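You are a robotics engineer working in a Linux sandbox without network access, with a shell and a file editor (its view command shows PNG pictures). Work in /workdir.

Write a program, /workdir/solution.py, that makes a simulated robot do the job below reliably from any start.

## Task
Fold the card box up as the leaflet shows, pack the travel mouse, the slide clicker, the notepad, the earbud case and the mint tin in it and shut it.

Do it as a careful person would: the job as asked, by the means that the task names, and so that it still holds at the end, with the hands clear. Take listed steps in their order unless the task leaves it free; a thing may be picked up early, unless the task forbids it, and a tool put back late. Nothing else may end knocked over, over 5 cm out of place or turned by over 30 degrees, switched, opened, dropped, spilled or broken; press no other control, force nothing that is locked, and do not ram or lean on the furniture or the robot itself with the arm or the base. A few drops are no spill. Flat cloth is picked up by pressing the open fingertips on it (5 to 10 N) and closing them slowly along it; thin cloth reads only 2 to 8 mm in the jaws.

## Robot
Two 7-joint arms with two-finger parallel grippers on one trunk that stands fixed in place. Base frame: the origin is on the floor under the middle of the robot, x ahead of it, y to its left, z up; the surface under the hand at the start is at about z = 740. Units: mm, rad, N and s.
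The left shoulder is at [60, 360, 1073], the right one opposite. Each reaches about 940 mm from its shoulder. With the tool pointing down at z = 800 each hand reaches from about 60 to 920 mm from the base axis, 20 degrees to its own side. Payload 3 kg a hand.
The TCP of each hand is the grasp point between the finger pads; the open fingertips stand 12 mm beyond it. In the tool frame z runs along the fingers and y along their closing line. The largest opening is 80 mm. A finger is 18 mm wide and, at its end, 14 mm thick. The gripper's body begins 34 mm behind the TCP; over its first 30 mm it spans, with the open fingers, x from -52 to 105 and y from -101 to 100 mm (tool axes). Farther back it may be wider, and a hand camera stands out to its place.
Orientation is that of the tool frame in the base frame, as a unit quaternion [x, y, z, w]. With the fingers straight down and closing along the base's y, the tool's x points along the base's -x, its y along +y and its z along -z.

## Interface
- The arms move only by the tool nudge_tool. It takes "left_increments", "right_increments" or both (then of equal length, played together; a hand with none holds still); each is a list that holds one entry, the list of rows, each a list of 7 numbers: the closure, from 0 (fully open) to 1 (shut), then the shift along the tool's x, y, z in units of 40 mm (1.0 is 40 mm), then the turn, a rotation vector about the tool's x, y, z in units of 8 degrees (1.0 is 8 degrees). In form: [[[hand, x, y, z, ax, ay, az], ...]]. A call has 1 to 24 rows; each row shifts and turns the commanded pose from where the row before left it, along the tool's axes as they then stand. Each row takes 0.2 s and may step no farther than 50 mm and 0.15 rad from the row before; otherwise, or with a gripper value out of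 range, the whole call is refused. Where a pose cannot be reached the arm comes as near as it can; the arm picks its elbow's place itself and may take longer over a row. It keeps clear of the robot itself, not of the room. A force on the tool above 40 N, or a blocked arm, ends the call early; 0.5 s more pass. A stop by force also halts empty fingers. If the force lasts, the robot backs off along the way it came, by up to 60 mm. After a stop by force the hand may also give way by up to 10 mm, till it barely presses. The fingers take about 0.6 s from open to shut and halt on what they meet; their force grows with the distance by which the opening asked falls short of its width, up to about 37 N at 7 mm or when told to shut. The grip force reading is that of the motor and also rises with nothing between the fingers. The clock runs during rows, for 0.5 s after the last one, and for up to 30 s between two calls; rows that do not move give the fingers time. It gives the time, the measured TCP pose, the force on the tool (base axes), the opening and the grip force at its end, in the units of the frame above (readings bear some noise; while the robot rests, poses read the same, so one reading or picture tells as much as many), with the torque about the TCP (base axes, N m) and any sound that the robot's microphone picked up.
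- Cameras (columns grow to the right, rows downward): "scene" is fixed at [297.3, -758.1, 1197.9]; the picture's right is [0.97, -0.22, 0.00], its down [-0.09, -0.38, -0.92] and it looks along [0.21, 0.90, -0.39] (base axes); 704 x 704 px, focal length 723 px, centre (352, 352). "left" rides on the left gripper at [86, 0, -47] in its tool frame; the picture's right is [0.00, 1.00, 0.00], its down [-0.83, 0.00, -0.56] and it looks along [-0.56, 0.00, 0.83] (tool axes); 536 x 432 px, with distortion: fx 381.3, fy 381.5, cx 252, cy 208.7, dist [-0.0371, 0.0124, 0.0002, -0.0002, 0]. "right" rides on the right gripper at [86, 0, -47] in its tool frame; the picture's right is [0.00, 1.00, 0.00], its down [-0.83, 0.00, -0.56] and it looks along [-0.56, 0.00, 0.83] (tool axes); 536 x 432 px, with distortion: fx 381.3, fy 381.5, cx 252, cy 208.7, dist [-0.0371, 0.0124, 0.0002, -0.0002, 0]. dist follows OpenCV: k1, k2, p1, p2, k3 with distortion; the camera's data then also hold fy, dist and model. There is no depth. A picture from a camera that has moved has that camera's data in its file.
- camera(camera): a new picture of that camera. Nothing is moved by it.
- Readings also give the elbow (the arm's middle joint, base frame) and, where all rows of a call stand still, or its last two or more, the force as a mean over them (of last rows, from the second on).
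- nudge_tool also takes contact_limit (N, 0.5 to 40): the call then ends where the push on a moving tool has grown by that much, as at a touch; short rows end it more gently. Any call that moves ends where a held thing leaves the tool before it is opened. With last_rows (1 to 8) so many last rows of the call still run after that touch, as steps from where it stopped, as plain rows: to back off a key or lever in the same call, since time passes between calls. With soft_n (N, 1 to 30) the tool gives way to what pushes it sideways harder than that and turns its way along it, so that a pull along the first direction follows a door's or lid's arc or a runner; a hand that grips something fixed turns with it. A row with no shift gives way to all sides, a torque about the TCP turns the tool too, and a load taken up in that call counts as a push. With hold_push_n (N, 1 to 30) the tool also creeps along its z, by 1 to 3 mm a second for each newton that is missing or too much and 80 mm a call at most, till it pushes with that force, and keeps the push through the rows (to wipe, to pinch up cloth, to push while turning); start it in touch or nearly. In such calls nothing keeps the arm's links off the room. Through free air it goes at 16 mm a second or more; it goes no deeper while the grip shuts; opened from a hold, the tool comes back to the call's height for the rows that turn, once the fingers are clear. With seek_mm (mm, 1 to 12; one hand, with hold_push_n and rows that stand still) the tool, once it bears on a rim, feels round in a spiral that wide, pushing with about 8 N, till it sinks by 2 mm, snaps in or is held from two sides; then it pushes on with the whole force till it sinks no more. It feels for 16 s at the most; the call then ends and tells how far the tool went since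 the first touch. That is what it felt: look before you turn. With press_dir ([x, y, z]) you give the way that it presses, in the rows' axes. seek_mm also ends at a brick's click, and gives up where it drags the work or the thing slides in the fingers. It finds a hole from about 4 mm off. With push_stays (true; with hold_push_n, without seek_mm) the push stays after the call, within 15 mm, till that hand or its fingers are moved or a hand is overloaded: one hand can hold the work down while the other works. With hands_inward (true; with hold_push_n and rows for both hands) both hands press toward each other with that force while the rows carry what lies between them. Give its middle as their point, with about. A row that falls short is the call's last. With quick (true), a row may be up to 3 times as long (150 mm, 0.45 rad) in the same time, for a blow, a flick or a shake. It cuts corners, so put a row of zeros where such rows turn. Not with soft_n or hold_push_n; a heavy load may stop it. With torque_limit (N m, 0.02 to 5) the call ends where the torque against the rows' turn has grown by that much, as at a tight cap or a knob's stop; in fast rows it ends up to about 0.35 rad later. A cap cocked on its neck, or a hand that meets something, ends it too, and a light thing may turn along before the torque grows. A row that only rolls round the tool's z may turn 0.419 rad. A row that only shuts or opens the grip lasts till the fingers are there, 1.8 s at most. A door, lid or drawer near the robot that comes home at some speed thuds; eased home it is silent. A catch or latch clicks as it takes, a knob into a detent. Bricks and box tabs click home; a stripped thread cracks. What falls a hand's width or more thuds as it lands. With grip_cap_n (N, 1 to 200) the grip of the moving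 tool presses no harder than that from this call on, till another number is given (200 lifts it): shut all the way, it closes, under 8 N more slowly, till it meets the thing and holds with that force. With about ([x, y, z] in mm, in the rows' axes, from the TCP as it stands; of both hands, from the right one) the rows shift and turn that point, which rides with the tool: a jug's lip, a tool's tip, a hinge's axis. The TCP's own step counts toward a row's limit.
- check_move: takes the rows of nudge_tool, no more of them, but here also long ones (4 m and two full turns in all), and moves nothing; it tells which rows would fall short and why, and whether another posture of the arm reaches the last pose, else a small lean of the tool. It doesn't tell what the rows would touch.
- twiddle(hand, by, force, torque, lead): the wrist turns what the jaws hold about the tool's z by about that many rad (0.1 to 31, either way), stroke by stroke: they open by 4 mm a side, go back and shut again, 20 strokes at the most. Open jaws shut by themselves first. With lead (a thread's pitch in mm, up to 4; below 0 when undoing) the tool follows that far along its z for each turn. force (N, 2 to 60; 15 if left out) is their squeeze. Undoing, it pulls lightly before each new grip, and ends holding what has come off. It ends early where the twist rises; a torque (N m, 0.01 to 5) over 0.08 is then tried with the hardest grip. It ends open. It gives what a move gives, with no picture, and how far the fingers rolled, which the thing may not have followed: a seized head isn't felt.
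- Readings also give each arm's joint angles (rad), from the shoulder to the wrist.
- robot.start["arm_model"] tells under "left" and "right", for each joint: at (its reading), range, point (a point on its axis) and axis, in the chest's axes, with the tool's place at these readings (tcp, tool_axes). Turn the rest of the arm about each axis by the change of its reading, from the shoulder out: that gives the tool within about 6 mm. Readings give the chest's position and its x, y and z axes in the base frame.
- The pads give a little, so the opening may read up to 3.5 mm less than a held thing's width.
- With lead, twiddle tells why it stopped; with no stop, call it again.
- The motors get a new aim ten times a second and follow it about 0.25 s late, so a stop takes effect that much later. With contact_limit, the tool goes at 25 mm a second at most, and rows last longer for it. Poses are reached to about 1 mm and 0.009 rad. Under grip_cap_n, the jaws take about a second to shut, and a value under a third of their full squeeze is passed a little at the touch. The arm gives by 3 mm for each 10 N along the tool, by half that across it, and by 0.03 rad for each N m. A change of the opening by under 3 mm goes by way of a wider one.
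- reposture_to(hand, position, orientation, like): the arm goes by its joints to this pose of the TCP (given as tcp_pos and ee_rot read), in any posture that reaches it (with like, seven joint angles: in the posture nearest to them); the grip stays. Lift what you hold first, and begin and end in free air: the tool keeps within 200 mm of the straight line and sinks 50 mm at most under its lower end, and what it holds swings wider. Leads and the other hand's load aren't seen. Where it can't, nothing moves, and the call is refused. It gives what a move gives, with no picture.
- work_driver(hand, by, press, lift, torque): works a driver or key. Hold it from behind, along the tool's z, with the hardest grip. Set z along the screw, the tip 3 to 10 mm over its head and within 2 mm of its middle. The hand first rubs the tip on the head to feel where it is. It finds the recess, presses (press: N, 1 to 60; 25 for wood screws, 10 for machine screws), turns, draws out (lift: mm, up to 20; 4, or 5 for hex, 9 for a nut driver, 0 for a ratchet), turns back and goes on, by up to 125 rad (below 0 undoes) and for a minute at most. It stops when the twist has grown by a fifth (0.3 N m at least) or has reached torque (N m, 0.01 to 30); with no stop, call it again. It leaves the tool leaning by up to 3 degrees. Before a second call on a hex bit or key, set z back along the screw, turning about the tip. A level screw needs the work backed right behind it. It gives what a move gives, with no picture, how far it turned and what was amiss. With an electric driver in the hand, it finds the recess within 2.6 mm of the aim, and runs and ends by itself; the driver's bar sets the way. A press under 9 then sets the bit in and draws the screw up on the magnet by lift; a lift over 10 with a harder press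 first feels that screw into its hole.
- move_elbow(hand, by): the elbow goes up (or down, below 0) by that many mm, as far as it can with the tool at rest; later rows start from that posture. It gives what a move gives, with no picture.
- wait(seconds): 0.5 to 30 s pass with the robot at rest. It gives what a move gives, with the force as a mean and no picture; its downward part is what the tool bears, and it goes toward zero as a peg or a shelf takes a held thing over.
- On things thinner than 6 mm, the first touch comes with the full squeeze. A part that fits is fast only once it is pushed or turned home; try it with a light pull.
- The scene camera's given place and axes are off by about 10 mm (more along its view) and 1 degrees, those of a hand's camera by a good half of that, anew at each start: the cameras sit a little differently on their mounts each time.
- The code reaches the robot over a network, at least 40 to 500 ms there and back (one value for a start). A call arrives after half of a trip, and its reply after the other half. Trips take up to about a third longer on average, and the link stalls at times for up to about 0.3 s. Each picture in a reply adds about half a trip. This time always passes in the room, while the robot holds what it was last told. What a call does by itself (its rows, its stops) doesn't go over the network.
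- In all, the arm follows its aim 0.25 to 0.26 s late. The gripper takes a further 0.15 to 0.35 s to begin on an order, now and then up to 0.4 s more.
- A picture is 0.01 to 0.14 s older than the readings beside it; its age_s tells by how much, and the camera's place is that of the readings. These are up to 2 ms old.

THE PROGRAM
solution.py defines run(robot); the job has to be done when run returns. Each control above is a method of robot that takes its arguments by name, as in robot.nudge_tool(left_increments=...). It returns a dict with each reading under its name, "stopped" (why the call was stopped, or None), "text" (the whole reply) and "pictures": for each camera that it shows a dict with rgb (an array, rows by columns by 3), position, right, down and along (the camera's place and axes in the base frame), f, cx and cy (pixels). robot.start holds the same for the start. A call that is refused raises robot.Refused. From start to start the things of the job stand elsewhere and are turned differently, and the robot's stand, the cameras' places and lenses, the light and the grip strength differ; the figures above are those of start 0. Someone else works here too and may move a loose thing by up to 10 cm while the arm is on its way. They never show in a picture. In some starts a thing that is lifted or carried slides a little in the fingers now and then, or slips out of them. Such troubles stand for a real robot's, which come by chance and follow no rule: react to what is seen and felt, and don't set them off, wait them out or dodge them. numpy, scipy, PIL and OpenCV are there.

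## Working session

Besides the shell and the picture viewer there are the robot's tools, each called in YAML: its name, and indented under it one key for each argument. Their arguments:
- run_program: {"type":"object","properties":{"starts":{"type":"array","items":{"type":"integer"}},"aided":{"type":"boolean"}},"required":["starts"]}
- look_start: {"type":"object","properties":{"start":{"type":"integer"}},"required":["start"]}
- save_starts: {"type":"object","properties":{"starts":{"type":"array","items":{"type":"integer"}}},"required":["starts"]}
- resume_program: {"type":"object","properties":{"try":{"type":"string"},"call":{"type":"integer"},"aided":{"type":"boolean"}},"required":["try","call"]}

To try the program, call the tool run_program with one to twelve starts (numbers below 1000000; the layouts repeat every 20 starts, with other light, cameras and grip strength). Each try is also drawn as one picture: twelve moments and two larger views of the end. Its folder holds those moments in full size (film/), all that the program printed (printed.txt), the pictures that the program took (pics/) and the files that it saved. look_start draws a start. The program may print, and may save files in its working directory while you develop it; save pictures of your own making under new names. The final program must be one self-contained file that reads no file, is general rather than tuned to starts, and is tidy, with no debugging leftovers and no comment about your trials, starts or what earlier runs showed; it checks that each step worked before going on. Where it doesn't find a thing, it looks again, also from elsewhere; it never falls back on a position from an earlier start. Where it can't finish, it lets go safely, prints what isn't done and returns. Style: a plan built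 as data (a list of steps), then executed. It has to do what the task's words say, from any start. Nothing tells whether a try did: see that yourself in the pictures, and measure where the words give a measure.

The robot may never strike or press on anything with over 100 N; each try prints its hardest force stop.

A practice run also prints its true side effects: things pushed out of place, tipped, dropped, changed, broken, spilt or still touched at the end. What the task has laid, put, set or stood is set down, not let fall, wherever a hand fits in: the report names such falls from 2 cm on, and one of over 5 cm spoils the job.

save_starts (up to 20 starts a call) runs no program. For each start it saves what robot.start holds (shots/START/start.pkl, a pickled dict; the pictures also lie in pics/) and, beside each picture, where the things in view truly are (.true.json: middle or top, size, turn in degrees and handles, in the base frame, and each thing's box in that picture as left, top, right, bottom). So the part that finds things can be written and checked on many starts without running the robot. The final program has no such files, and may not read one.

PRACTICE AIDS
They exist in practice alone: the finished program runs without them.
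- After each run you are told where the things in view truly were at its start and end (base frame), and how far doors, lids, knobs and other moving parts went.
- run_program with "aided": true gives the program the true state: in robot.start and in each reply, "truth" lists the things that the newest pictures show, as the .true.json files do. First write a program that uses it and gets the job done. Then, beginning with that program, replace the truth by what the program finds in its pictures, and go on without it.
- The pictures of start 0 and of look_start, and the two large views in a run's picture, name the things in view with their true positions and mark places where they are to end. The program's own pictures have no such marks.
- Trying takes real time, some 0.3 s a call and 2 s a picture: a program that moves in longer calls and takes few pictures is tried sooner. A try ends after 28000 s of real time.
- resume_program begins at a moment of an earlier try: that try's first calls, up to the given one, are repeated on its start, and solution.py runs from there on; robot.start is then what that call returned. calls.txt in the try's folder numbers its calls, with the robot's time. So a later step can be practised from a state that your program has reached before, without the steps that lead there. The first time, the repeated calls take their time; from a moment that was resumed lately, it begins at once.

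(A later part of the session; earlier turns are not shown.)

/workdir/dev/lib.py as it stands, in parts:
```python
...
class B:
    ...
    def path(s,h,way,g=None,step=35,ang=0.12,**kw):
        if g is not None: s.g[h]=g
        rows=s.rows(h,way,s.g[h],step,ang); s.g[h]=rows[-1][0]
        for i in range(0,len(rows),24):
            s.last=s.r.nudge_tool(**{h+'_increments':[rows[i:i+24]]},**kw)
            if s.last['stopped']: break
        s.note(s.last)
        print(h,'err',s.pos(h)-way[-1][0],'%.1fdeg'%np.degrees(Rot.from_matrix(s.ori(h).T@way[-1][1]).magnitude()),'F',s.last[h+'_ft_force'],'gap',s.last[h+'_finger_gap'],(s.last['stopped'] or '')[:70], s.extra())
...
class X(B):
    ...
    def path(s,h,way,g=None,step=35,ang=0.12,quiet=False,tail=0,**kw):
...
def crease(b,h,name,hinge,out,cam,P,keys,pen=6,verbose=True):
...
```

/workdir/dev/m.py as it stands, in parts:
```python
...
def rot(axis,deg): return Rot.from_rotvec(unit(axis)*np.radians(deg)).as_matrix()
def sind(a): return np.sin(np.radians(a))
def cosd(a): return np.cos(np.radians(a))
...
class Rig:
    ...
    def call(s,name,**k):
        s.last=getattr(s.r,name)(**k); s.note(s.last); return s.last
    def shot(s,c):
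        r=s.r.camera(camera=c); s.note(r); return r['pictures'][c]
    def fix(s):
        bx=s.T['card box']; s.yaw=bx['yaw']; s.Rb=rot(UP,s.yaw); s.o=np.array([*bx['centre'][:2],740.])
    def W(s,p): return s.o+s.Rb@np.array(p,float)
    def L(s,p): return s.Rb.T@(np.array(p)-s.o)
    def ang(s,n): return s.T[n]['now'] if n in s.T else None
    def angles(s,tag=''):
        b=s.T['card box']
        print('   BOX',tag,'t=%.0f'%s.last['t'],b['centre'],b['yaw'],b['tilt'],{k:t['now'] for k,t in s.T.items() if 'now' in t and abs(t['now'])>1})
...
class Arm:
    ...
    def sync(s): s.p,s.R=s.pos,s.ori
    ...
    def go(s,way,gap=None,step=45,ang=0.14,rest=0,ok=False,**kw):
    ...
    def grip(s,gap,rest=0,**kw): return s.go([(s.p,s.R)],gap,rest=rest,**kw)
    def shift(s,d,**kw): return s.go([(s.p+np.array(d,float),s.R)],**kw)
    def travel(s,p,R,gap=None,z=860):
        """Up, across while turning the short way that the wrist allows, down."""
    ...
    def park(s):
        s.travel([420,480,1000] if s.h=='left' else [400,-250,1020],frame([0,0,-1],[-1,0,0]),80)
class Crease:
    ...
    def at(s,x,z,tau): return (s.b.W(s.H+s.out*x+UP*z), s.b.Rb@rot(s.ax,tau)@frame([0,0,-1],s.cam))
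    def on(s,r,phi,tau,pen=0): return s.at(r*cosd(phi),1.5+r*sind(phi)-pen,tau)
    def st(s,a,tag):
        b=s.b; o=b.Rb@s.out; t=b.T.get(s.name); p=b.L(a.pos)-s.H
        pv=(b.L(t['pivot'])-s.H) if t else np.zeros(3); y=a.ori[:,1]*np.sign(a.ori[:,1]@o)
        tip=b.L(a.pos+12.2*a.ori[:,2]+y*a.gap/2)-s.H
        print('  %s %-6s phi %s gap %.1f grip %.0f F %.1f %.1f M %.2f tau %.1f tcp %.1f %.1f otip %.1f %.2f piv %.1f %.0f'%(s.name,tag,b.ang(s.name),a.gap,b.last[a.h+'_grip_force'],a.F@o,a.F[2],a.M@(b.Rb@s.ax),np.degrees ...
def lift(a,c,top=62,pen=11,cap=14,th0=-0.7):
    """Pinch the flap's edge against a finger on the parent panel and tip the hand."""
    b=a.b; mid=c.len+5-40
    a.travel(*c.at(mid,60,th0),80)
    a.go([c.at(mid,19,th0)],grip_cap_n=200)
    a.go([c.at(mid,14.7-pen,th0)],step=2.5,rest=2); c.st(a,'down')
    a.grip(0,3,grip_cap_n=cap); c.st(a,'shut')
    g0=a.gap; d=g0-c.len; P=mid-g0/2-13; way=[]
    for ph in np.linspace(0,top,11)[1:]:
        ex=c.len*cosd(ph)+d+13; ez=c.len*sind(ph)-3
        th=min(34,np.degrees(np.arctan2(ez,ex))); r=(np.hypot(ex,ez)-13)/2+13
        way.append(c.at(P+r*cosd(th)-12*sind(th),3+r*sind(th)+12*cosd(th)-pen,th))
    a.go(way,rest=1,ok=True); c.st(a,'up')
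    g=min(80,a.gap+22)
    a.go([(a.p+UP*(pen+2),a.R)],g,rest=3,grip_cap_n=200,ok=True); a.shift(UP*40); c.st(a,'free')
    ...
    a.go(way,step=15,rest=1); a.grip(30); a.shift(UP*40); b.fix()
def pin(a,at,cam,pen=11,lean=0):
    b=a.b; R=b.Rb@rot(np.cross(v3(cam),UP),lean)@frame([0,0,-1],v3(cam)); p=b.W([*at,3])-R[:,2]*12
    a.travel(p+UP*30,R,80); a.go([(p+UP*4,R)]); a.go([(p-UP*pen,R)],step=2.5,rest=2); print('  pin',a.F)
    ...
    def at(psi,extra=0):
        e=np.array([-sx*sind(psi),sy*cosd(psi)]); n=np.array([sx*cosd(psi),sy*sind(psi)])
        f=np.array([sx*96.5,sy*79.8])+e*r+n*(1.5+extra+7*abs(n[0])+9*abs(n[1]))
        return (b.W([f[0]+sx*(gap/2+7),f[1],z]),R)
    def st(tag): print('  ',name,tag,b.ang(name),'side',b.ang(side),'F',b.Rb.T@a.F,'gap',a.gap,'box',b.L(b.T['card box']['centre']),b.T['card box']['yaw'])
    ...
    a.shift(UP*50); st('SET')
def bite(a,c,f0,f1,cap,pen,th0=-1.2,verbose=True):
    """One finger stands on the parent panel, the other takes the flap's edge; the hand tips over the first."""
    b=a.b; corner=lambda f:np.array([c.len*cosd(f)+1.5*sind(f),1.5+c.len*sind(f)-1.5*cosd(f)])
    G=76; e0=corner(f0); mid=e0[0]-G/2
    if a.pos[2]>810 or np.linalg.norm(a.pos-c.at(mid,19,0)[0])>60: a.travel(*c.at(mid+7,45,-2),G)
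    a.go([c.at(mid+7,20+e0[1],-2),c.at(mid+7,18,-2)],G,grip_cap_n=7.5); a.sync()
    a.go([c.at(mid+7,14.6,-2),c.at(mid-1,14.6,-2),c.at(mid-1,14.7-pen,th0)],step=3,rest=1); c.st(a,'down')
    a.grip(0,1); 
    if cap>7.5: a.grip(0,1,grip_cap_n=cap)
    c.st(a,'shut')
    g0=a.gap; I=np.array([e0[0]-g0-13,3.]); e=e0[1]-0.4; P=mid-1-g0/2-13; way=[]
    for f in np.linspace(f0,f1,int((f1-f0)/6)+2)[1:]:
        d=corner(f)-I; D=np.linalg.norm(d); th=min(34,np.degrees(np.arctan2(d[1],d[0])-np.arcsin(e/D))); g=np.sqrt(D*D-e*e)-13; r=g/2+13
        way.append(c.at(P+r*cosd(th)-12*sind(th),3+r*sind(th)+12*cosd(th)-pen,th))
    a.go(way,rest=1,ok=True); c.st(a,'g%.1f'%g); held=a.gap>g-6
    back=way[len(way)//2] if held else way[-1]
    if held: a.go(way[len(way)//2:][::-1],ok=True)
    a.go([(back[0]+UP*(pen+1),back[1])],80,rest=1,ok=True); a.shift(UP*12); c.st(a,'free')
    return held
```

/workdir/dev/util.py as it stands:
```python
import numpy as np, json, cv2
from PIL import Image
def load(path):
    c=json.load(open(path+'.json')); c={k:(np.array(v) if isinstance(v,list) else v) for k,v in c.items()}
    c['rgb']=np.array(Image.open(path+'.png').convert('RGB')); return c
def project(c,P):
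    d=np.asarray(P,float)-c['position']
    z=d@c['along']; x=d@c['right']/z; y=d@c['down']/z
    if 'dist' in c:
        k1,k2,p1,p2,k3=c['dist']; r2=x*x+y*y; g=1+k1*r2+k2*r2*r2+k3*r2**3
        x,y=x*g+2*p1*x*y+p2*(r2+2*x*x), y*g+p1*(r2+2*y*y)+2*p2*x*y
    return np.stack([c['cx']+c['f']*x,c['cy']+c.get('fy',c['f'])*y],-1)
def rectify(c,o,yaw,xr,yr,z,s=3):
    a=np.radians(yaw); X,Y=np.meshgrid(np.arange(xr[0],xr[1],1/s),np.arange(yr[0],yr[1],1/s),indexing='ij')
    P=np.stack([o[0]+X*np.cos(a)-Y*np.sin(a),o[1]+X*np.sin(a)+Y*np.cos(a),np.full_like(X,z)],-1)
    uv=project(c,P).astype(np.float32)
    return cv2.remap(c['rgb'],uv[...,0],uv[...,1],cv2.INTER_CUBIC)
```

```bash
cd /workdir && cat > dev/e.py <<'EOF'
def trial(a,c,pen,cap,th0,ths,tag):
    b=a.b; b.fix(); G=76; mid=c.len-G/2
    if a.pos[2]>800 or np.linalg.norm(a.pos-c.at(mid,19,0)[0])>40: a.travel(*c.at(mid+6,50,th0),G); b.shot(a.h); b.fix()
    a.go([c.at(mid+5,19,-2)],G,grip_cap_n=7.5); a.sync()
    a.go([c.at(mid+5,15.5,-2),c.at(mid+3,14.7-pen,th0)],step=3); mid+=3
    a.grip(0,2)
    if cap>7.5: a.grip(0,0,grip_cap_n=cap)
    o=b.Rb@c.out; M=a.M@(b.Rb@c.ax); y=a.ori[:,1]*np.sign(a.ori[:,1]@o); tip=a.pos+12.2*a.ori[:,2]+y*a.gap/2
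    s='%s N %.0f Nout %.1f Fx %.1f gap %.1f grip %.0f otip %.2f'%(tag,a.F[2],(a.F[2]+M/(a.gap/2000+.004))/2,a.F@o,a.gap,b.last[a.h+'_grip_force'],tip[2]-740)
    g0=a.gap; P=mid-g0/2-13; r=g0/2+13
    a.go([c.at(P+r*cosd(th)-12*sind(th),3+r*sind(th)+12*cosd(th)-pen,th) for th in ths],ok=True)
    print(s,'-> phi',b.ang(c.name),'gap',a.gap,'grip',b.last[a.h+'_grip_force'])
    a.go([(a.p+UP*(pen+3),a.R)],G,rest=1,ok=True); a.sync()
def run(robot):
    b=Rig(robot); L,R=b.arm['left'],b.arm['right']
    slow=[-.3,0,.3,.3,.6,1,1.5,2,3,4,5]; fast=[2.5,5]
    try:
        b.shot('scene'); b.fix()
        for c in (Crease(b,'lid flap',(0,283),(0,1),(-1,0),40),Crease(b,'right side',(96.5,0),(1,0),(0,1),48.5)):
            print(c.name)
            for i in range(1):
                trial(L,c,9,7.5,-.6,slow,'A')
                trial(L,c,9,7.5,-.6,fast,'B')
                trial(L,c,9,12,-.6,slow,'C')
                trial(L,c,9,7.5,-1.2,[-.9,-.6]+slow,'D')
                trial(L,c,9,12,-.6,fast,'E')
                trial(L,c,9,7.5,-.2,slow[1:],'F')
    except Stop: b.angles('STOP')
EOF
cat dev/m.py dev/e.py > solution.py
```

```text
(no output)
```

run_program:
  starts: [10]
  aided: true

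```text
start 10: the program ran to its end; ended at 173 s after 69 calls; force stops 0; side effects: none; picture: runs/022_start10/film.png
truly, at the start (base frame, mm): card box middle [549.0, 168.0, 741.0], turned 8.0 degrees; travel mouse middle [509.0, -123.0, 754.0], turned 71.0 degrees; card box inside top [548.0, 170.0, 743.0], turned 8.0 degrees; slide clicker middle [582.0, -250.0, 749.0], turned 136.0 degrees; notepad middle [680.0, -200.0, 750.0], turned -14.0 degrees; earbud case middle [647.0, -71.0, 751.0], turned 41.0 degrees; mint tin middle [770.0, -204.0, 749.0], turned 34.0 degrees; blue bag roll middle [505.0, -375.0, 822.0], turned -90.0 degrees; black bag roll middle [600.0, -375.0, 822.0], turned -90.0 degrees; green bag roll middle [695.0, -375.0, 822.0], turned -90.0 degrees; rod middle [600.0, -463.0, 760.0], turned -90.0 degrees; card box right side middle [668.0, 185.0, 741.0], turned to 0.0 degrees (shut 90.0, open 0.0); card box back wall middle [533.0, 273.0, 741.0], turned to -0.0 degrees (shut 90.0, open 0.0); card box front wall middle [564.0, 63.0, 741.0], turned to -0.0 degrees (shut 90.0, open 0.0); card box right back ear middle [653.0, 290.0, 741.0], turned to 0.0 degrees (shut 90.0, open 0.0); card box right front ear middle [684.0, 79.0, 741.0], turned to -0.0 degrees (shut 90.0, open 0.0)
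truly, at the end (base frame, mm): card box middle [565.0, 164.0, 742.0], turned 9.0 degrees; travel mouse middle [509.0, -123.0, 754.0], turned 71.0 degrees; card box inside top [564.0, 165.0, 743.0], turned 9.0 degrees; slide clicker middle [582.0, -250.0, 749.0], turned 136.0 degrees; notepad middle [680.0, -200.0, 750.0], turned -14.0 degrees; earbud case middle [647.0, -71.0, 751.0], turned 41.0 degrees; mint tin middle [770.0, -204.0, 749.0], turned 34.0 degrees; card box right side middle [684.0, 183.0, 742.0], turned to 0.8 degrees (shut 90.0, open 0.0); card box right back ear middle [667.0, 287.0, 742.0], turned to 0.2 degrees (shut 90.0, open 0.0); card box right front ear middle [701.0, 77.0, 742.0], turned to 0.0 degrees (shut 90.0, open 0.0); card box back wall middle [548.0, 269.0, 742.0], turned to -0.0 degrees (shut 90.0, open 0.0); card box front wall middle [582.0, 59.0, 742.0], turned to 0.0 degrees (shut 90.0, open 0.0); card box wall top middle [586.0, 31.0, 742.0], turned to 0.0 degrees (shut 90.0, open 0.0); card box inner wall middle [590.0, 4.0, 742.0], turned to -0.0 degrees (shut 90.0, open 0.0); blue bag roll middle [505.0, -375.0, 822.0], turned -90.0 degrees; black bag roll middle [600.0, -375.0, 822.0], turned -90.0 degrees
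truly, parts that move: card box right side turns from 90 (shut) to 0 (open) degrees: 0 at the start, -0.3 to 9.4 on the way, 0.8 at the end; card box back wall turns from 90 (shut) to 0 (open) degrees: -0 at the start, -0.1 to 0.1 on the way, -0 at the end; card box front wall turns from 90 (shut) to 0 (open) degrees: -0 at the start, -0 to -0 on the way, 0 at the end; card box right back ear turns from 90 (shut) to 0 (open) degrees: 0 at the start, 0 to 0.2 on the way, 0.2 at the end; card box right front ear turns from 90 (shut) to 0 (open) degrees: -0 at the start, -0 to -0 on the way, 0 at the end; card box lid flap turns from 90 (shut) to 0 (open) degrees: 0 at the start, -0.5 to 9.7 on the way, 0.6 at the end; card box lid turns from 90 (shut) to 0 (open) degrees: 0 at the start, 0 to 0.1 on the way, 0.1 at the end; card box right lid wing turns from 90 (shut) to 0 (open) degrees: 0 at the start, 0 to 0.3 on the way, 0.3 at the end
lid flap
A N 22 Nout 4.3 Fx 0.2 gap 73.7 grip 8 otip 0.38 -> phi 9.7 gap 72.8 grip 5.8
B N 19 Nout 1.2 Fx 1.4 gap 73.3 grip 9 otip 0.57 -> phi 9.7 gap 72.6 grip 8.1
C N 22 Nout 3.7 Fx 1.0 gap 72.9 grip 9 otip 0.47 -> phi 9.7 gap 72.1 grip 10.0
D N 22 Nout 7.1 Fx 0.8 gap 72.6 grip 8 otip 0.39 -> phi 9.3 gap 72.0 grip 6.1
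E N 19 Nout 2.9 Fx 2.0 gap 73.2 grip 10 otip 0.57 -> phi 9.3 gap 72.5 grip 10.1
F N 19 Nout 0.6 Fx 0.4 gap 72.0 grip 6 otip 1.28 -> phi 0.6 gap 64.2 grip 1.4
right side
A N 18 Nout -0.2 Fx -3.5 gap 71.2 grip 7 otip 0.75 -> phi 8.4 gap 70.8 grip 5.4
B N 18 Nout 0.6 Fx -2.3 gap 71.3 grip 6 otip 0.90 -> phi 0.8 gap 66.1 grip 0.3
C N 16 Nout -0.5 Fx -3.2 gap 71.2 grip 11 otip 0.90 -> phi 9.4 gap 70.6 grip 10.2
D N 19 Nout 3.9 Fx -1.6 gap 71.6 grip 7 otip 0.43 -> phi 8.5 gap 71.5 grip 5.1
E N 16 Nout 0.3 Fx -3.6 gap 71.6 grip 10 otip 0.77 -> phi 8.6 gap 71.1 grip 9.9
F N 18 Nout 0.0 Fx -2.4 gap 70.9 grip 6 otip 1.34 -> phi 0.8 gap 56.1 grip 2.3
```

```bash
cd /workdir && python - <<'EOF'
s=open('dev/m.py').read()
s=s[:s.index('def bite(')]
s+='''def bite(a,c,f0,f1,cap,pen,th0=-1.1,df=4):
    """One finger stands on the parent panel, the other takes the flap's edge; the hand tips over the first."""
    b=a.b; corner=lambda f:np.array([c.len*cosd(f)+1.5*sind(f),1.5+c.len*sind(f)-1.5*cosd(f)])
    G=78; e0=corner(f0); mid=e0[0]+4-G/2
    if a.pos[2]>810 or np.linalg.norm(a.pos-c.at(mid,19,0)[0])>60: a.travel(*c.at(mid,45,-2),G)
    a.go([c.at(mid,20+e0[1],-2),c.at(mid,18,-2)],G,grip_cap_n=7.5); a.sync()
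    a.go([c.at(mid,15.5,-2),c.at(mid,14.7-pen,th0)],step=3)
    a.grip(0,1); a.grip(0,0,grip_cap_n=cap); c.st(a,'shut')
    g0=a.gap; I=np.array([e0[0]-g0-13,3.]); e=e0[1]-0.4; P=mid-g0/2-13; way=[]
    for f in np.linspace(f0,f1,int((f1-f0)/df)+2)[1:]:
        d=corner(f)-I; D=np.linalg.norm(d); th=min(34,np.degrees(np.arctan2(d[1],d[0])-np.arcsin(e/D))); g=np.sqrt(D*D-e*e)-13; r=g/2+13
        way.append(c.at(P+r*cosd(th)-12*sind(th),3+r*sind(th)+12*cosd(th)-pen,th))
    n=len(way)//2
    a.go(way[:n],ok=True); c.st(a,'half')
    a.go(way[n:],rest=1,ok=True); c.st(a,'g%.1f'%g); held=a.gap>g-6
    back=way[n] if held else way[-1]
    a.go(([w for w in way[n:][::-2]] if held else [])+[(back[0]+UP*pen,back[1]),(back[0]+UP*pen,back[1],80)],rest=1,ok=True); a.shift(UP*12); c.st(a,'free')
    return held
'''
open('dev/m.py','w').write(s)
EOF
cat > dev/e.py <<'EOF'
def both(a,c,cap,df):
    b=a.b; b.fix(); a.travel(*c.at(0,130,0),76); b.shot(a.h); b.fix(); print('cap',cap,'df',df)
    for i in range(2):
        f0=b.ang(c.name); f0=f0+(b.ang('wall top') if c.name=='inner wall' else 0)
        bite(a,c,max(f0,0),36 if f0<5 else 78,cap if f0<5 else 14,10,df=df if f0<5 else 6); b.fix()
def run(robot):
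    b=Rig(robot); L,R=b.arm['left'],b.arm['right']
    try:
        b.shot('scene'); b.fix()
        both(L,Crease(b,'right side',(96.5,0),(1,0),(0,1),48.5),16,3)
        both(L,Crease(b,'right lid wing',(92.5,215),(1,0),(0,1),40.5),16,3)
        both(L,Crease(b,'lid flap',(0,283),(0,1),(-1,0),40),13,3)
        both(L,Crease(b,'left lid wing',(-92.5,215),(-1,0),(0,1),40.5),19,3)
        L.park()
        both(R,Crease(b,'left side',(-96.5,0),(-1,0),(0,-1),48.5),16,5)
        b.angles()
    except Stop: b.angles('STOP')
EOF
cat dev/m.py dev/e.py > solution.py
```

```text
(no output)
```

run_program:
  starts: [10]
  aided: true

```text
start 10: the program ran to its end; ended at 149 s after 70 calls; force stops 4, the hardest at 49 N; side effects: none; picture: runs/023_start10/film.png
truly, at the start (base frame, mm): card box middle [549.0, 168.0, 741.0], turned 8.0 degrees; travel mouse middle [509.0, -123.0, 754.0], turned 71.0 degrees; card box inside top [548.0, 170.0, 743.0], turned 8.0 degrees; slide clicker middle [582.0, -250.0, 749.0], turned 136.0 degrees; notepad middle [680.0, -200.0, 750.0], turned -14.0 degrees; earbud case middle [647.0, -71.0, 751.0], turned 41.0 degrees; mint tin middle [770.0, -204.0, 749.0], turned 34.0 degrees; blue bag roll middle [505.0, -375.0, 822.0], turned -90.0 degrees; black bag roll middle [600.0, -375.0, 822.0], turned -90.0 degrees; green bag roll middle [695.0, -375.0, 822.0], turned -90.0 degrees; rod middle [600.0, -463.0, 760.0], turned -90.0 degrees; card box right side middle [668.0, 185.0, 741.0], turned to 0.0 degrees (shut 90.0, open 0.0); card box back wall middle [533.0, 273.0, 741.0], turned to -0.0 degrees (shut 90.0, open 0.0); card box front wall middle [564.0, 63.0, 741.0], turned to -0.0 degrees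 (shut 90.0, open 0.0); card box right back ear middle [653.0, 290.0, 741.0], turned to 0.0 degrees (shut 90.0, open 0.0); card box right front ear middle [684.0, 79.0, 741.0], turned to -0.0 degrees (shut 90.0, open 0.0)
truly, at the end (base frame, mm): card box middle [437.0, 132.0, 742.0], turned 13.0 degrees; travel mouse middle [509.0, -123.0, 754.0], turned 71.0 degrees; card box inside top [436.0, 134.0, 743.0], turned 13.0 degrees; slide clicker middle [582.0, -250.0, 749.0], turned 136.0 degrees; notepad middle [680.0, -200.0, 750.0], turned -14.0 degrees; earbud case middle [647.0, -71.0, 751.0], turned 41.0 degrees; mint tin middle [770.0, -204.0, 749.0], turned 34.0 degrees; card box left lid wing middle [280.0, 311.0, 742.0], turned to 0.0 degrees (shut 90.0, open 0.0); card box lid middle [389.0, 334.0, 741.0], turned to 0.0 degrees (shut 90.0, open 0.0); card box left back ear middle [295.0, 207.0, 742.0], turned to 0.0 degrees (shut 90.0, open 0.0); card box lid flap middle [367.0, 424.0, 754.0], turned to 37.8 degrees (shut 90.0, open 0.0); card box back wall middle [412.0, 236.0, 742.0], turned to -0.0 degrees (shut 90.0, open 0.0); blue bag roll middle [505.0, -375.0, 822.0], turned -90.0 degrees; black bag roll middle [600.0, -375.0, 822.0], turned -90.0 degrees; card box right lid wing middle [494.0, 362.0, 750.0], turned to 27.1 degrees (shut 90.0, open 0.0); green bag roll middle [695.0, -375.0, 822.0], turned -90.0 degrees
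truly, parts that move: card box right side turns from 90 (shut) to 0 (open) degrees: 0 at the start, 0 to 14.7 on the way, 8.1 at the end; card box back wall turns from 90 (shut) to 0 (open) degrees: -0 at the start, -0.2 to 0.1 on the way, -0 at the end; card box front wall turns from 90 (shut) to 0 (open) degrees: -0 at the start, -0 to 0.3 on the way, 0.1 at the end; card box right back ear turns from 90 (shut) to 0 (open) degrees: 0 at the start, 0 to 0.1 on the way, 0 at the end; card box right front ear turns from 90 (shut) to 0 (open) degrees: -0 at the start, -0 to -0 on the way, -0 at the end; card box wall top turns from 90 (shut) to 0 (open) degrees: -0 at the start, -0.1 to -0 on the way, -0 at the end; card box inner wall turns from 90 (shut) to 0 (open) degrees: 0 at the start, 0 to 0 on the way, -0 at the end; card box right lid wing turns from 90 (shut) to 0 (open) degrees: 0.1 at the start, 0.1 to 67.9 on the way, 27.1 at the end
0.6 M 0.01 tau 16.6 tcp -2.1 39.0 otip 39.5 38.68 piv -23.6 1
  right lid wing shut   phi 9.9 gap 73.8 grip 12 F -4.3 23.3 M -0.53 tau -1.6 tcp 6.8 13.7 otip 43.3 0.46 piv 3.0 1
  right lid wing half   phi 39.8 gap 68.5 grip 12 F 0.3 19.2 M -0.73 tau 12.9 tcp 0.4 24.5 otip 36.5 20.28 piv 3.0 1
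  right lid wing g54.7  phi 67.9 gap 48.1 grip 1 F 4.3 17.1 M -0.05 tau 28.7 tcp -11.1 31.8 otip 15.8 32.67 piv -4.1 1
  right lid wing free   phi 36.0 gap 79.8 grip 0 F -0.1 -0.1 M -0.01 tau 28.3 tcp -13.7 45.0 otip 27.2 53.19 piv -31.4 1
cap 13 df 3
  lid flap shut   phi 0.5 gap 74.4 grip 14 F 0.1 29.4 M -0.27 tau -1.6 tcp 4.4 13.7 otip 41.2 0.45 piv 1.0 1
  lid flap half   phi 11.9 gap 73.8 grip 11 F 3.8 23.7 M -1.18 tau 4.4 tcp 2.8 18.0 otip 40.6 8.66 piv 1.0 1
  lid flap g70.3  phi 28.9 gap 71.7 grip 11 F 3.2 22.4 M -0.92 tau 12.8 tcp -0.8 23.7 otip 36.9 19.77 piv 0.8 1
  lid flap free   phi 10.5 gap 79.6 grip 0 F 0.1 -0.6 M -0.00 tau 7.9 tcp 1.8 33.2 otip 42.9 26.55 piv -6.3 1
  lid flap shut   phi 10.4 gap 76.1 grip 14 F -0.7 29.5 M -0.28 tau -1.6 tcp 4.8 13.7 otip 42.5 0.43 piv 2.2 1
  lid flap half   phi 37.9 gap 71.5 grip 14 F 4.8 25.2 M -0.86 tau 11.7 tcp -1.1 23.2 otip 36.4 18.48 piv 2.2 1
  ! left stopped in row 7 (left hand): the force on the tool passed its limit a  err [ 2.1  2.  11.3]
  lid flap g56.7  phi 40.3 gap 66.4 grip 0 F 4.8 13.6 M -0.29 tau 25.5 tcp -13.4 33.5 otip 21.8 36.75 piv -9.4 1
  ! left stopped in row 3 (left hand): the force on the tool passed its limit a  err [  4.9 -10.1   3.2]
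  lid flap free   phi 37.9 gap 80.2 grip 0 F 0.2 0.6 M 0.01 tau 23.7 tcp -16.3 39.8 otip 25.3 44.77 piv -9.4 1
cap 19 df 3
  left lid wing shut   phi 0.0 gap 13.3 grip 0 F -0.2 0.8 M -0.05 tau -1.2 tcp 5.7 4.7 otip 12.1 -7.64 piv 49.8 -36
  left lid wing half   phi 0.0 gap 0.3 grip 0 F 3.1 8.8 M -0.35 tau 19.4 tcp 0.7 12.4 otip 4.9 0.94 piv 78.4 -22
  left lid wing g15.7  phi 0.0 gap 0.2 grip 0 F 5.1 24.4 M -1.98 tau 30.6 tcp -4.4 20.4 otip 1.9 9.95 piv 78.4 2
  ! left stopped in row 2 (left hand): the force on the tool passed its limit a  err [-4.1 -0.6  7.8]
  left lid wing free   phi 0.0 gap 79.6 grip 0 F 2.2 4.0 M -0.08 tau 32.7 tcp 0.6 41.2 otip 40.7 52.44 piv 58.0 -12
  ! left  left hand out of reach, approached as far as the arm can: row 7 (row 7: joint 4 at its end (1 is at the shoulder); short by 12.0 mm and 0.122 rad) err [13.   1.1 75.5]
   BOX STOP t=148 [437.0, 132.0, 742.0] 13.0 0 {'right side': 8.1, 'right lid wing': 27.1, 'lid flap': 37.8}
```

```bash
cd /workdir; head -30 $(ls -d runs/* | tail -1)/printed.txt
```

```text
cap 16 df 3
  right side shut   phi 0.2 gap 66.2 grip 10 F -2.2 17.1 M -0.48 tau -2.0 tcp 15.0 13.8 otip 47.7 0.48 piv -0.5 1
  right side half   phi 13.7 gap 60.5 grip 14 F 4.8 13.1 M -0.59 tau 7.9 tcp 12.4 19.9 otip 44.0 11.99 piv -2.6 1
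  right side g62.4  phi 0.6 gap 22.8 grip 0 F -1.5 4.6 M -0.14 tau 20.2 tcp 3.7 23.5 otip 18.6 15.97 piv 7.6 1
  right side free   phi 0.7 gap 79.8 grip 0 F -0.4 -0.1 M 0.01 tau 20.4 tcp 3.5 42.9 otip 45.1 45.39 piv 5.5 1
  right side shut   phi 1.3 gap 64.9 grip 6 F -2.2 17.4 M -0.54 tau -1.6 tcp 16.8 14.1 otip 48.9 0.98 piv 0.5 1
  right side half   phi 14.7 gap 58.4 grip 15 F 4.4 13.3 M -0.63 tau 8.4 tcp 15.2 20.0 otip 45.8 12.17 piv -1.5 1
  ! left stopped in row 7 (left hand): the force on the tool passed its limit a  err [ 5.  -0.1  9.6]
  right side g61.1  phi 8.1 gap 49.1 grip 0 F -0.3 0.5 M 0.02 tau 19.3 tcp 9.8 28.9 otip 37.0 25.48 piv -14.6 1
  right side free   phi 8.1 gap 79.5 grip 0 F 0.4 -0.4 M -0.00 tau 20.5 tcp 3.8 39.3 otip 45.3 41.79 piv -30.9 1
cap 16 df 3
  right lid wing shut   phi 1.1 gap 65.0 grip 16 F -0.7 16.7 M -0.58 tau -1.6 tcp 8.6 14.2 otip 40.7 1.08 piv 0.3 1
  right lid wing half   phi 14.1 gap 57.2 grip 15 F 4.5 15.1 M -0.68 tau 6.7 tcp 6.7 18.8 otip 36.5 10.00 piv -2.7 1
  right lid wing g61.2  phi 27.9 gap 43.4 grip 9 F 4.4 11.1 M -0.33 tau 16.6 tcp 1.5 25.2 otip 25.8 19.72 piv -10.7 1
  right lid wing free   phi 9.8 gap 79.6 grip 0 F 0.8 -0.6 M 0.01 tau 16.6 tcp -2.1 39.0 otip 39.5 38.68 piv -23.6 1
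  right lid wing shut   phi 9.9 gap 73.8 grip 12 F -4.3 23.3 M -0.53 tau -1.6 tcp 6.8 13.7 otip 43.3 0.46 piv 3.0 1
  right lid wing half   phi 39.8 gap 68.5 grip 12 F 0.3 19.2 M -0.73 tau 12.9 tcp 0.4 24.5 otip 36.5 20.28 piv 3.0 1
  right lid wing g54.7  phi 67.9 gap 48.1 grip 1 F 4.3 17.1 M -0.05 tau 28.7 tcp -11.1 31.8 otip 15.8 32.67 piv -4.1 1
  right lid wing free   phi 36.0 gap 79.8 grip 0 F -0.1 -0.1 M -0.01 tau 28.3 tcp -13.7 45.0 otip 27.2 53.19 piv -31.4 1
cap 13 df 3
  lid flap shut   phi 0.5 gap 74.4 grip 14 F 0.1 29.4 M -0.27 tau -1.6 tcp 4.4 13.7 otip 41.2 0.45 piv 1.0 1
  lid flap half   phi 11.9 gap 73.8 grip 11 F 3.8 23.7 M -1.18 tau 4.4 tcp 2.8 18.0 otip 40.6 8.66 piv 1.0 1
  lid flap g70.3  phi 28.9 gap 71.7 grip 11 F 3.2 22.4 M -0.92 tau 12.8 tcp -0.8 23.7 otip 36.9 19.77 piv 0.8 1
  lid flap free   phi 10.5 gap 79.6 grip 0 F 0.1 -0.6 M -0.00 tau 7.9 tcp 1.8 33.2 otip 42.9 26.55 piv -6.3 1
  lid flap shut   phi 10.4 gap 76.1 grip 14 F -0.7 29.5 M -0.28 tau -1.6 tcp 4.8 13.7 otip 42.5 0.43 piv 2.2 1
  lid flap half   phi 37.9 gap 71.5 grip 14 F 4.8 25.2 M -0.86 tau 11.7 tcp -1.1 23.2 otip 36.4 18.48 piv 2.2 1
  ! left stopped in row 7 (left hand): the force on the tool passed its limit a  err [ 2.1  2.  11.3]
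  lid flap g56.7  phi 40.3 gap 66.4 grip 0 F 4.8 13.6 M -0.29 tau 25.5 tcp -13.4 33.5 otip 21.8 36.75 piv -9.4 1
  ! left stopped in row 3 (left hand): the force on the tool passed its limit a  err [  4.9 -10.1   3.2]
  lid flap free   phi 37.9 gap 80.2 grip 0 F 0.2 0.6 M 0.01 tau 23.7 tcp -16.3 39.8 otip 25.3 44.77 piv -9.4 1
```

```bash
cd /workdir && python - <<'EOF'
import sys; sys.path.insert(0,'dev')
from util import *
import cv2
out=[]
for n in (0,5,12,10):
    c=load(f'shots/{n}/pics/000_scene')
    im=rectify(c,(0,0),0,(-100,900),(-500,800),740,0.6)[::-1,::-1].copy()
    for x in range(0,900,100):
        r=int((900-x)*0.6); cv2.line(im,(0,r),(12,r),(255,255,0),1); cv2.putText(im,str(x),(14,r+4),0,0.4,(255,255,0),1)
        for y in range(-400,800,100): cv2.circle(im,(int((800-y)*0.6),r),1,(255,0,0),-1)
    for y in range(-400,800,200): cv2.putText(im,str(y),(int((800-y)*0.6)-10,12),0,0.4,(255,255,0),1)
    out.append(im)
Image.fromarray(np.vstack([np.hstack(out[:2]),np.hstack(out[2:])])).save('pics/plan.png')
EOF
```

```text
(no output)
```

View /workdir/pics/plan.png

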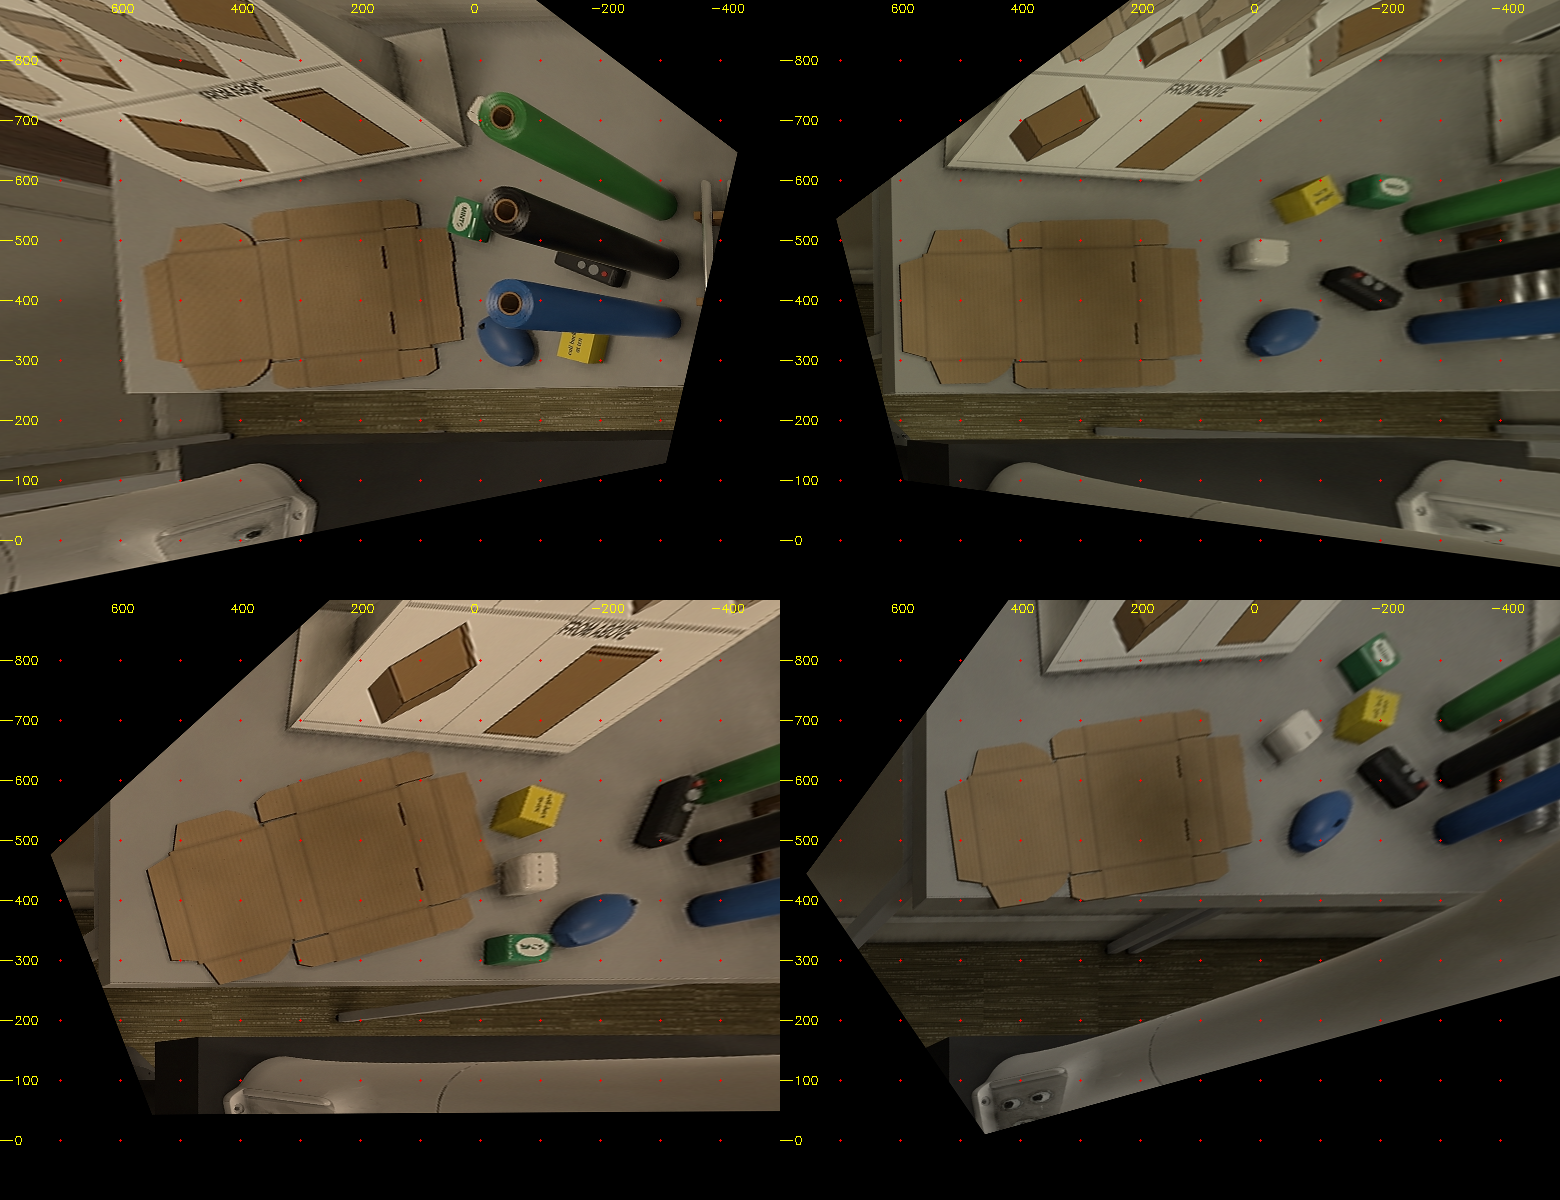

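```bash
cd /workdir && python - <<'EOF'
s=open('dev/m.py').read()
a=s.index('def lift('); b=s.index('def pin(')
s=s[:a]+s[b:s.index('def bite(')]
s=s.replace("    def st(s,a,tag):","""    def ledge(s,x,z,tau,g): return s.at(x-cosd(tau)*g/2+6*sind(tau),z-sind(tau)*g/2-6*cosd(tau),tau)
    def st(s,a,tag):""")
s+='''def slide(a,x,y,cam=(0,-1)):
    b=a.b; pin(a,(0,0),cam,pen=4); b.fix()
    d=np.array([x,y,740])-b.o; a.go([(a.p+d*u,a.R) for u in (.04,.12,.88,.96,1)],step=8,rest=1); a.shift(UP*30); b.fix()
def hook(a,c,x,z0,z1,tau=-17):
    """Bring the top of the outer pad under the flap's edge and lift it."""
    a.travel(*c.ledge(x+14,z0+45,tau,80),80)
    a.go([c.ledge(x+14,z0,tau,80)],step=15); c.st(a,'beside')
    a.go([c.ledge(x-7,z0,tau,80),c.ledge(x-7,z1,tau,80)],step=8); c.st(a,'hooked')
def clasp(a,c,x,z,tau=-17,g0=80,gaps=(62,48,34,20,0)):
    for g in gaps:
        a.go([c.ledge(x-7-(80-g)*.12,z+(80-g)*.1,tau,g)],g,rest=2,grip_cap_n=200); c.st(a,'g%d'%g)
def seat(a,c,tau=-17):
    """Lower the held flap until its crease bears on the table; returns the grasp's distance from the crease."""
    b=a.b; a.sync(); a.go([(a.p-UP*45,a.R)],step=5,contact_limit=7,ok=True); c.st(a,'seat')
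    return (b.L(a.pos)[2]-1.5)/cosd(tau)
def raise_flap(a,c,r,top=105,tau=-17):
    b=a.b; p=b.L(a.pos)-c.H; b.o=b.o+b.Rb@c.out*(p@c.out-r*cosd(90+tau))
    a.go([c.on(r,f,f-90,5) for f in np.linspace(90+tau,top,6)],rest=1); c.st(a,'raised')
    a.go([c.on(r,f,f-90,1) for f in np.linspace(top,66,6)[1:]]); a.grip(24); c.st(a,'open')
def fold(a,c,f0=56,top=148,hold=3):
    """Take the raised flap by its edge, turn it over and press it down."""
    b=a.b; r=c.len-0.5; t0=-24
    a.go([c.on(r-1,f0,t0)],24,step=6)
    a.go([c.on(r,66,t0)],0,rest=3); c.st(a,'shut')
    tmax=35 if c.len>45 else 31
    a.go([c.on(r,f,f-90,np.interp(f,[66,100],[2,8])) for f in np.linspace(66,90+tmax,11)[1:]],rest=1); c.st(a,'over')
    a.grip(0,1,grip_cap_n=12)
    tau=lambda f:tmax-(f-90-tmax)*0.45
    a.go([c.on(r,f,tau(f),10) for f in np.linspace(90+tmax,top-5,7)[1:]],rest=1); c.st(a,'top')
    if hold: b.call('wait',seconds=hold)
    a.go([c.on(r,f,min(tau(f),f-90),np.interp(f,[100,top],[0,8])) for f in np.linspace(top-5,92,9)[1:]],13,rest=1,ok=True); c.st(a,'back')
    a.grip(30,grip_cap_n=200); c.st(a,'SET')
def hold_wall(a,c,r):
    p,R=c.on(r,90,0)
    if np.linalg.norm(a.pos-p)>60: a.travel(p+UP*45,R,30)
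    else: a.go([(a.p+UP*15,a.R),(p+UP*15,R)],30)
    a.sync(); a.go([(p,R)],30,step=15); a.grip(0,grip_cap_n=200)
    a.held=(a.b.L(a.p),a.b.Rb.T@a.R)
def carry(a,x=None,y=None,yaw=None,axis=(1,0,0),pivot=(0,0,0),tilts=(0,)):
    """Move the box that this hand holds: along the table, or tipped about a line."""
    b=a.b; p,R=a.held; o,y0=b.o.copy(),b.yaw; way=[]; pivot=np.array(pivot,float)
    if x is not None:
        for u in np.linspace(0,1,7)[1:]:
            b.o=o+(np.array([x,y,740])-o)*u; b.yaw=y0+(yaw-y0)*u; b.Rb=rot(UP,b.yaw); way.append((b.W(p),b.Rb@R))
    for t in tilts:
        Q=rot(axis,t); way.append((b.W(pivot+Q@(p-pivot)),b.Rb@Q@R))
    a.go(way,step=15,ang=0.07,rest=1)
'''
open('dev/m.py','w').write(s)
EOF
cat > dev/e.py <<'EOF'
def run(robot):
    b=Rig(robot); L,R=b.arm['left'],b.arm['right']
    try:
        L.park(); b.shot('scene'); b.fix()
        slide(R,512,180); b.angles()
        c=Crease(b,'left side',(-96.5,-10),(-1,0),(0,-1),48.5)
        R.travel(*c.at(0,130,0),80); b.shot('right'); b.shot('scene'); b.fix()
        hook(R,c,48.5,-2.5,36); clasp(R,c,47,36); b.angles()
        r=seat(R,c); raise_flap(R,c,r); fold(R,c); b.angles()
    except Stop: b.angles('STOP')
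EOF
cat dev/m.py dev/e.py > solution.py
```

```text
(no output)
```

run_program:
  starts: [10]
  aided: true

```text
start 10: the program ran to its end; ended at 27 s after 17 calls; force stops 0; side effects: desk box left side is still touched; picture: runs/024_start10/film.png
truly, at the start (base frame, mm): card box middle [549.0, 168.0, 741.0], turned 8.0 degrees; travel mouse middle [509.0, -123.0, 754.0], turned 71.0 degrees; card box inside top [548.0, 170.0, 743.0], turned 8.0 degrees; slide clicker middle [582.0, -250.0, 749.0], turned 136.0 degrees; notepad middle [680.0, -200.0, 750.0], turned -14.0 degrees; earbud case middle [647.0, -71.0, 751.0], turned 41.0 degrees; mint tin middle [770.0, -204.0, 749.0], turned 34.0 degrees; blue bag roll middle [505.0, -375.0, 822.0], turned -90.0 degrees; black bag roll middle [600.0, -375.0, 822.0], turned -90.0 degrees; green bag roll middle [695.0, -375.0, 822.0], turned -90.0 degrees; rod middle [600.0, -463.0, 760.0], turned -90.0 degrees; card box right side middle [668.0, 185.0, 741.0], turned to 0.0 degrees (shut 90.0, open 0.0); card box back wall middle [533.0, 273.0, 741.0], turned to -0.0 degrees (shut 90.0, open 0.0); card box front wall middle [564.0, 63.0, 741.0], turned to -0.0 degrees (shut 90.0, open 0.0); card box right back ear middle [653.0, 290.0, 741.0], turned to 0.0 degrees (shut 90.0, open 0.0); card box right front ear middle [684.0, 79.0, 741.0], turned to -0.0 degrees (shut 90.0, open 0.0)
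truly, at the end (base frame, mm): card box middle [522.0, 177.0, 756.0], turned 7.0 degrees; card box inside top [522.0, 179.0, 758.0], turned 7.0 degrees; earbud case middle [647.0, -71.0, 751.0], turned 41.0 degrees; mint tin middle [770.0, -204.0, 749.0], turned 34.0 degrees; card box left side middle [406.0, 163.0, 780.0], turned to 23.4 degrees (shut 90.0, open 0.0); card box left front ear middle [419.0, 56.0, 779.0], turned to -0.0 degrees (shut 90.0, open 0.0); card box left back ear middle [393.0, 268.0, 780.0], turned to 0.1 degrees (shut 90.0, open 0.0); card box front wall middle [535.0, 71.0, 756.0], turned to -0.2 degrees (shut 90.0, open 0.0); card box back wall middle [509.0, 282.0, 756.0], turned to 0.0 degrees (shut 90.0, open 0.0); card box wall top middle [538.0, 44.0, 756.0], turned to -0.0 degrees (shut 90.0, open 0.0); card box inner wall middle [542.0, 17.0, 756.0], turned to -0.0 degrees (shut 90.0, open 0.0); card box left lid wing middle [387.0, 372.0, 769.0], turned to 0.0 degrees (shut 90.0, open 0.0); card box right side middle [642.0, 192.0, 743.0], turned to 2.3 degrees (shut 90.0, open 0.0); card box lid middle [497.0, 383.0, 756.0], turned to 0.0 degrees (shut 90.0, open 0.0); card box lid flap middle [485.0, 479.0, 756.0], turned to -0.0 degrees (shut 90.0, open 0.0); card box right front ear middle [655.0, 85.0, 743.0], turned to -0.0 degrees (shut 90.0, open 0.0)
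truly, parts that move: card box right side turns from 90 (shut) to 0 (open) degrees: 0 at the start, 0 to 2.3 on the way, 2.3 at the end; card box back wall turns from 90 (shut) to 0 (open) degrees: -0 at the start, -0.5 to -0 on the way, 0 at the end; card box front wall turns from 90 (shut) to 0 (open) degrees: -0 at the start, -0.2 to -0 on the way, -0.2 at the end; card box right back ear turns from 90 (shut) to 0 (open) degrees: 0 at the start, 0 to 0.1 on the way, 0.1 at the end; card box right front ear turns from 90 (shut) to 0 (open) degrees: -0 at the start, -0 to -0 on the way, -0 at the end; card box lid flap turns from 90 (shut) to 0 (open) degrees: 0 at the start, 0 to 0 on the way, -0 at the end; card box left lid wing turns from 90 (shut) to 0 (open) degrees: 0 at the start, 0 to 0 on the way, 0 at the end; card box lid turns from 90 (shut) to 0 (open) degrees: 0 at the start, 0 to 0 on the way, 0 at the end
  pin [-0.2 -3.1  9.1]
   BOX  t=13 [526.0, 177.0, 741.0] 7.0 0 {}
  left side beside phi 0.1 gap 79.9 grip 0 F -0.2 -0.5 M 0.03 tau -17.0 tcp 21.8 3.4 otip 56.4 -19.92 piv -0.7 1
  left side hooked phi 0.1 gap 79.9 grip 0 F -0.5 -0.3 M -0.01 tau -17.0 tcp 1.0 43.3 otip 35.7 19.98 piv -1.9 33
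  left side g62    phi 0.2 gap 61.9 grip 0 F 0.1 -0.1 M 0.02 tau -17.0 tcp 5.8 42.3 otip 31.9 21.60 piv -3.8 34
  left side g48    phi 0.2 gap 47.9 grip 0 F 0.1 -0.5 M 0.00 tau -17.0 tcp 11.3 41.7 otip 30.7 23.05 piv -4.8 36
  left side g34    phi 7.0 gap 34.8 grip 2 F 0.2 0.1 M -0.11 tau -17.1 tcp 15.2 40.7 otip 28.2 23.92 piv -2.9 33
  ! right stopped in row 3 (right hand): the held thing left the tool; the comma  err [ 0.7 -0.8  0.7]
   BOX STOP t=27 [522.0, 177.0, 756.0] 7.0 7 {'right side': 2.3, 'left side': 23.5}
```

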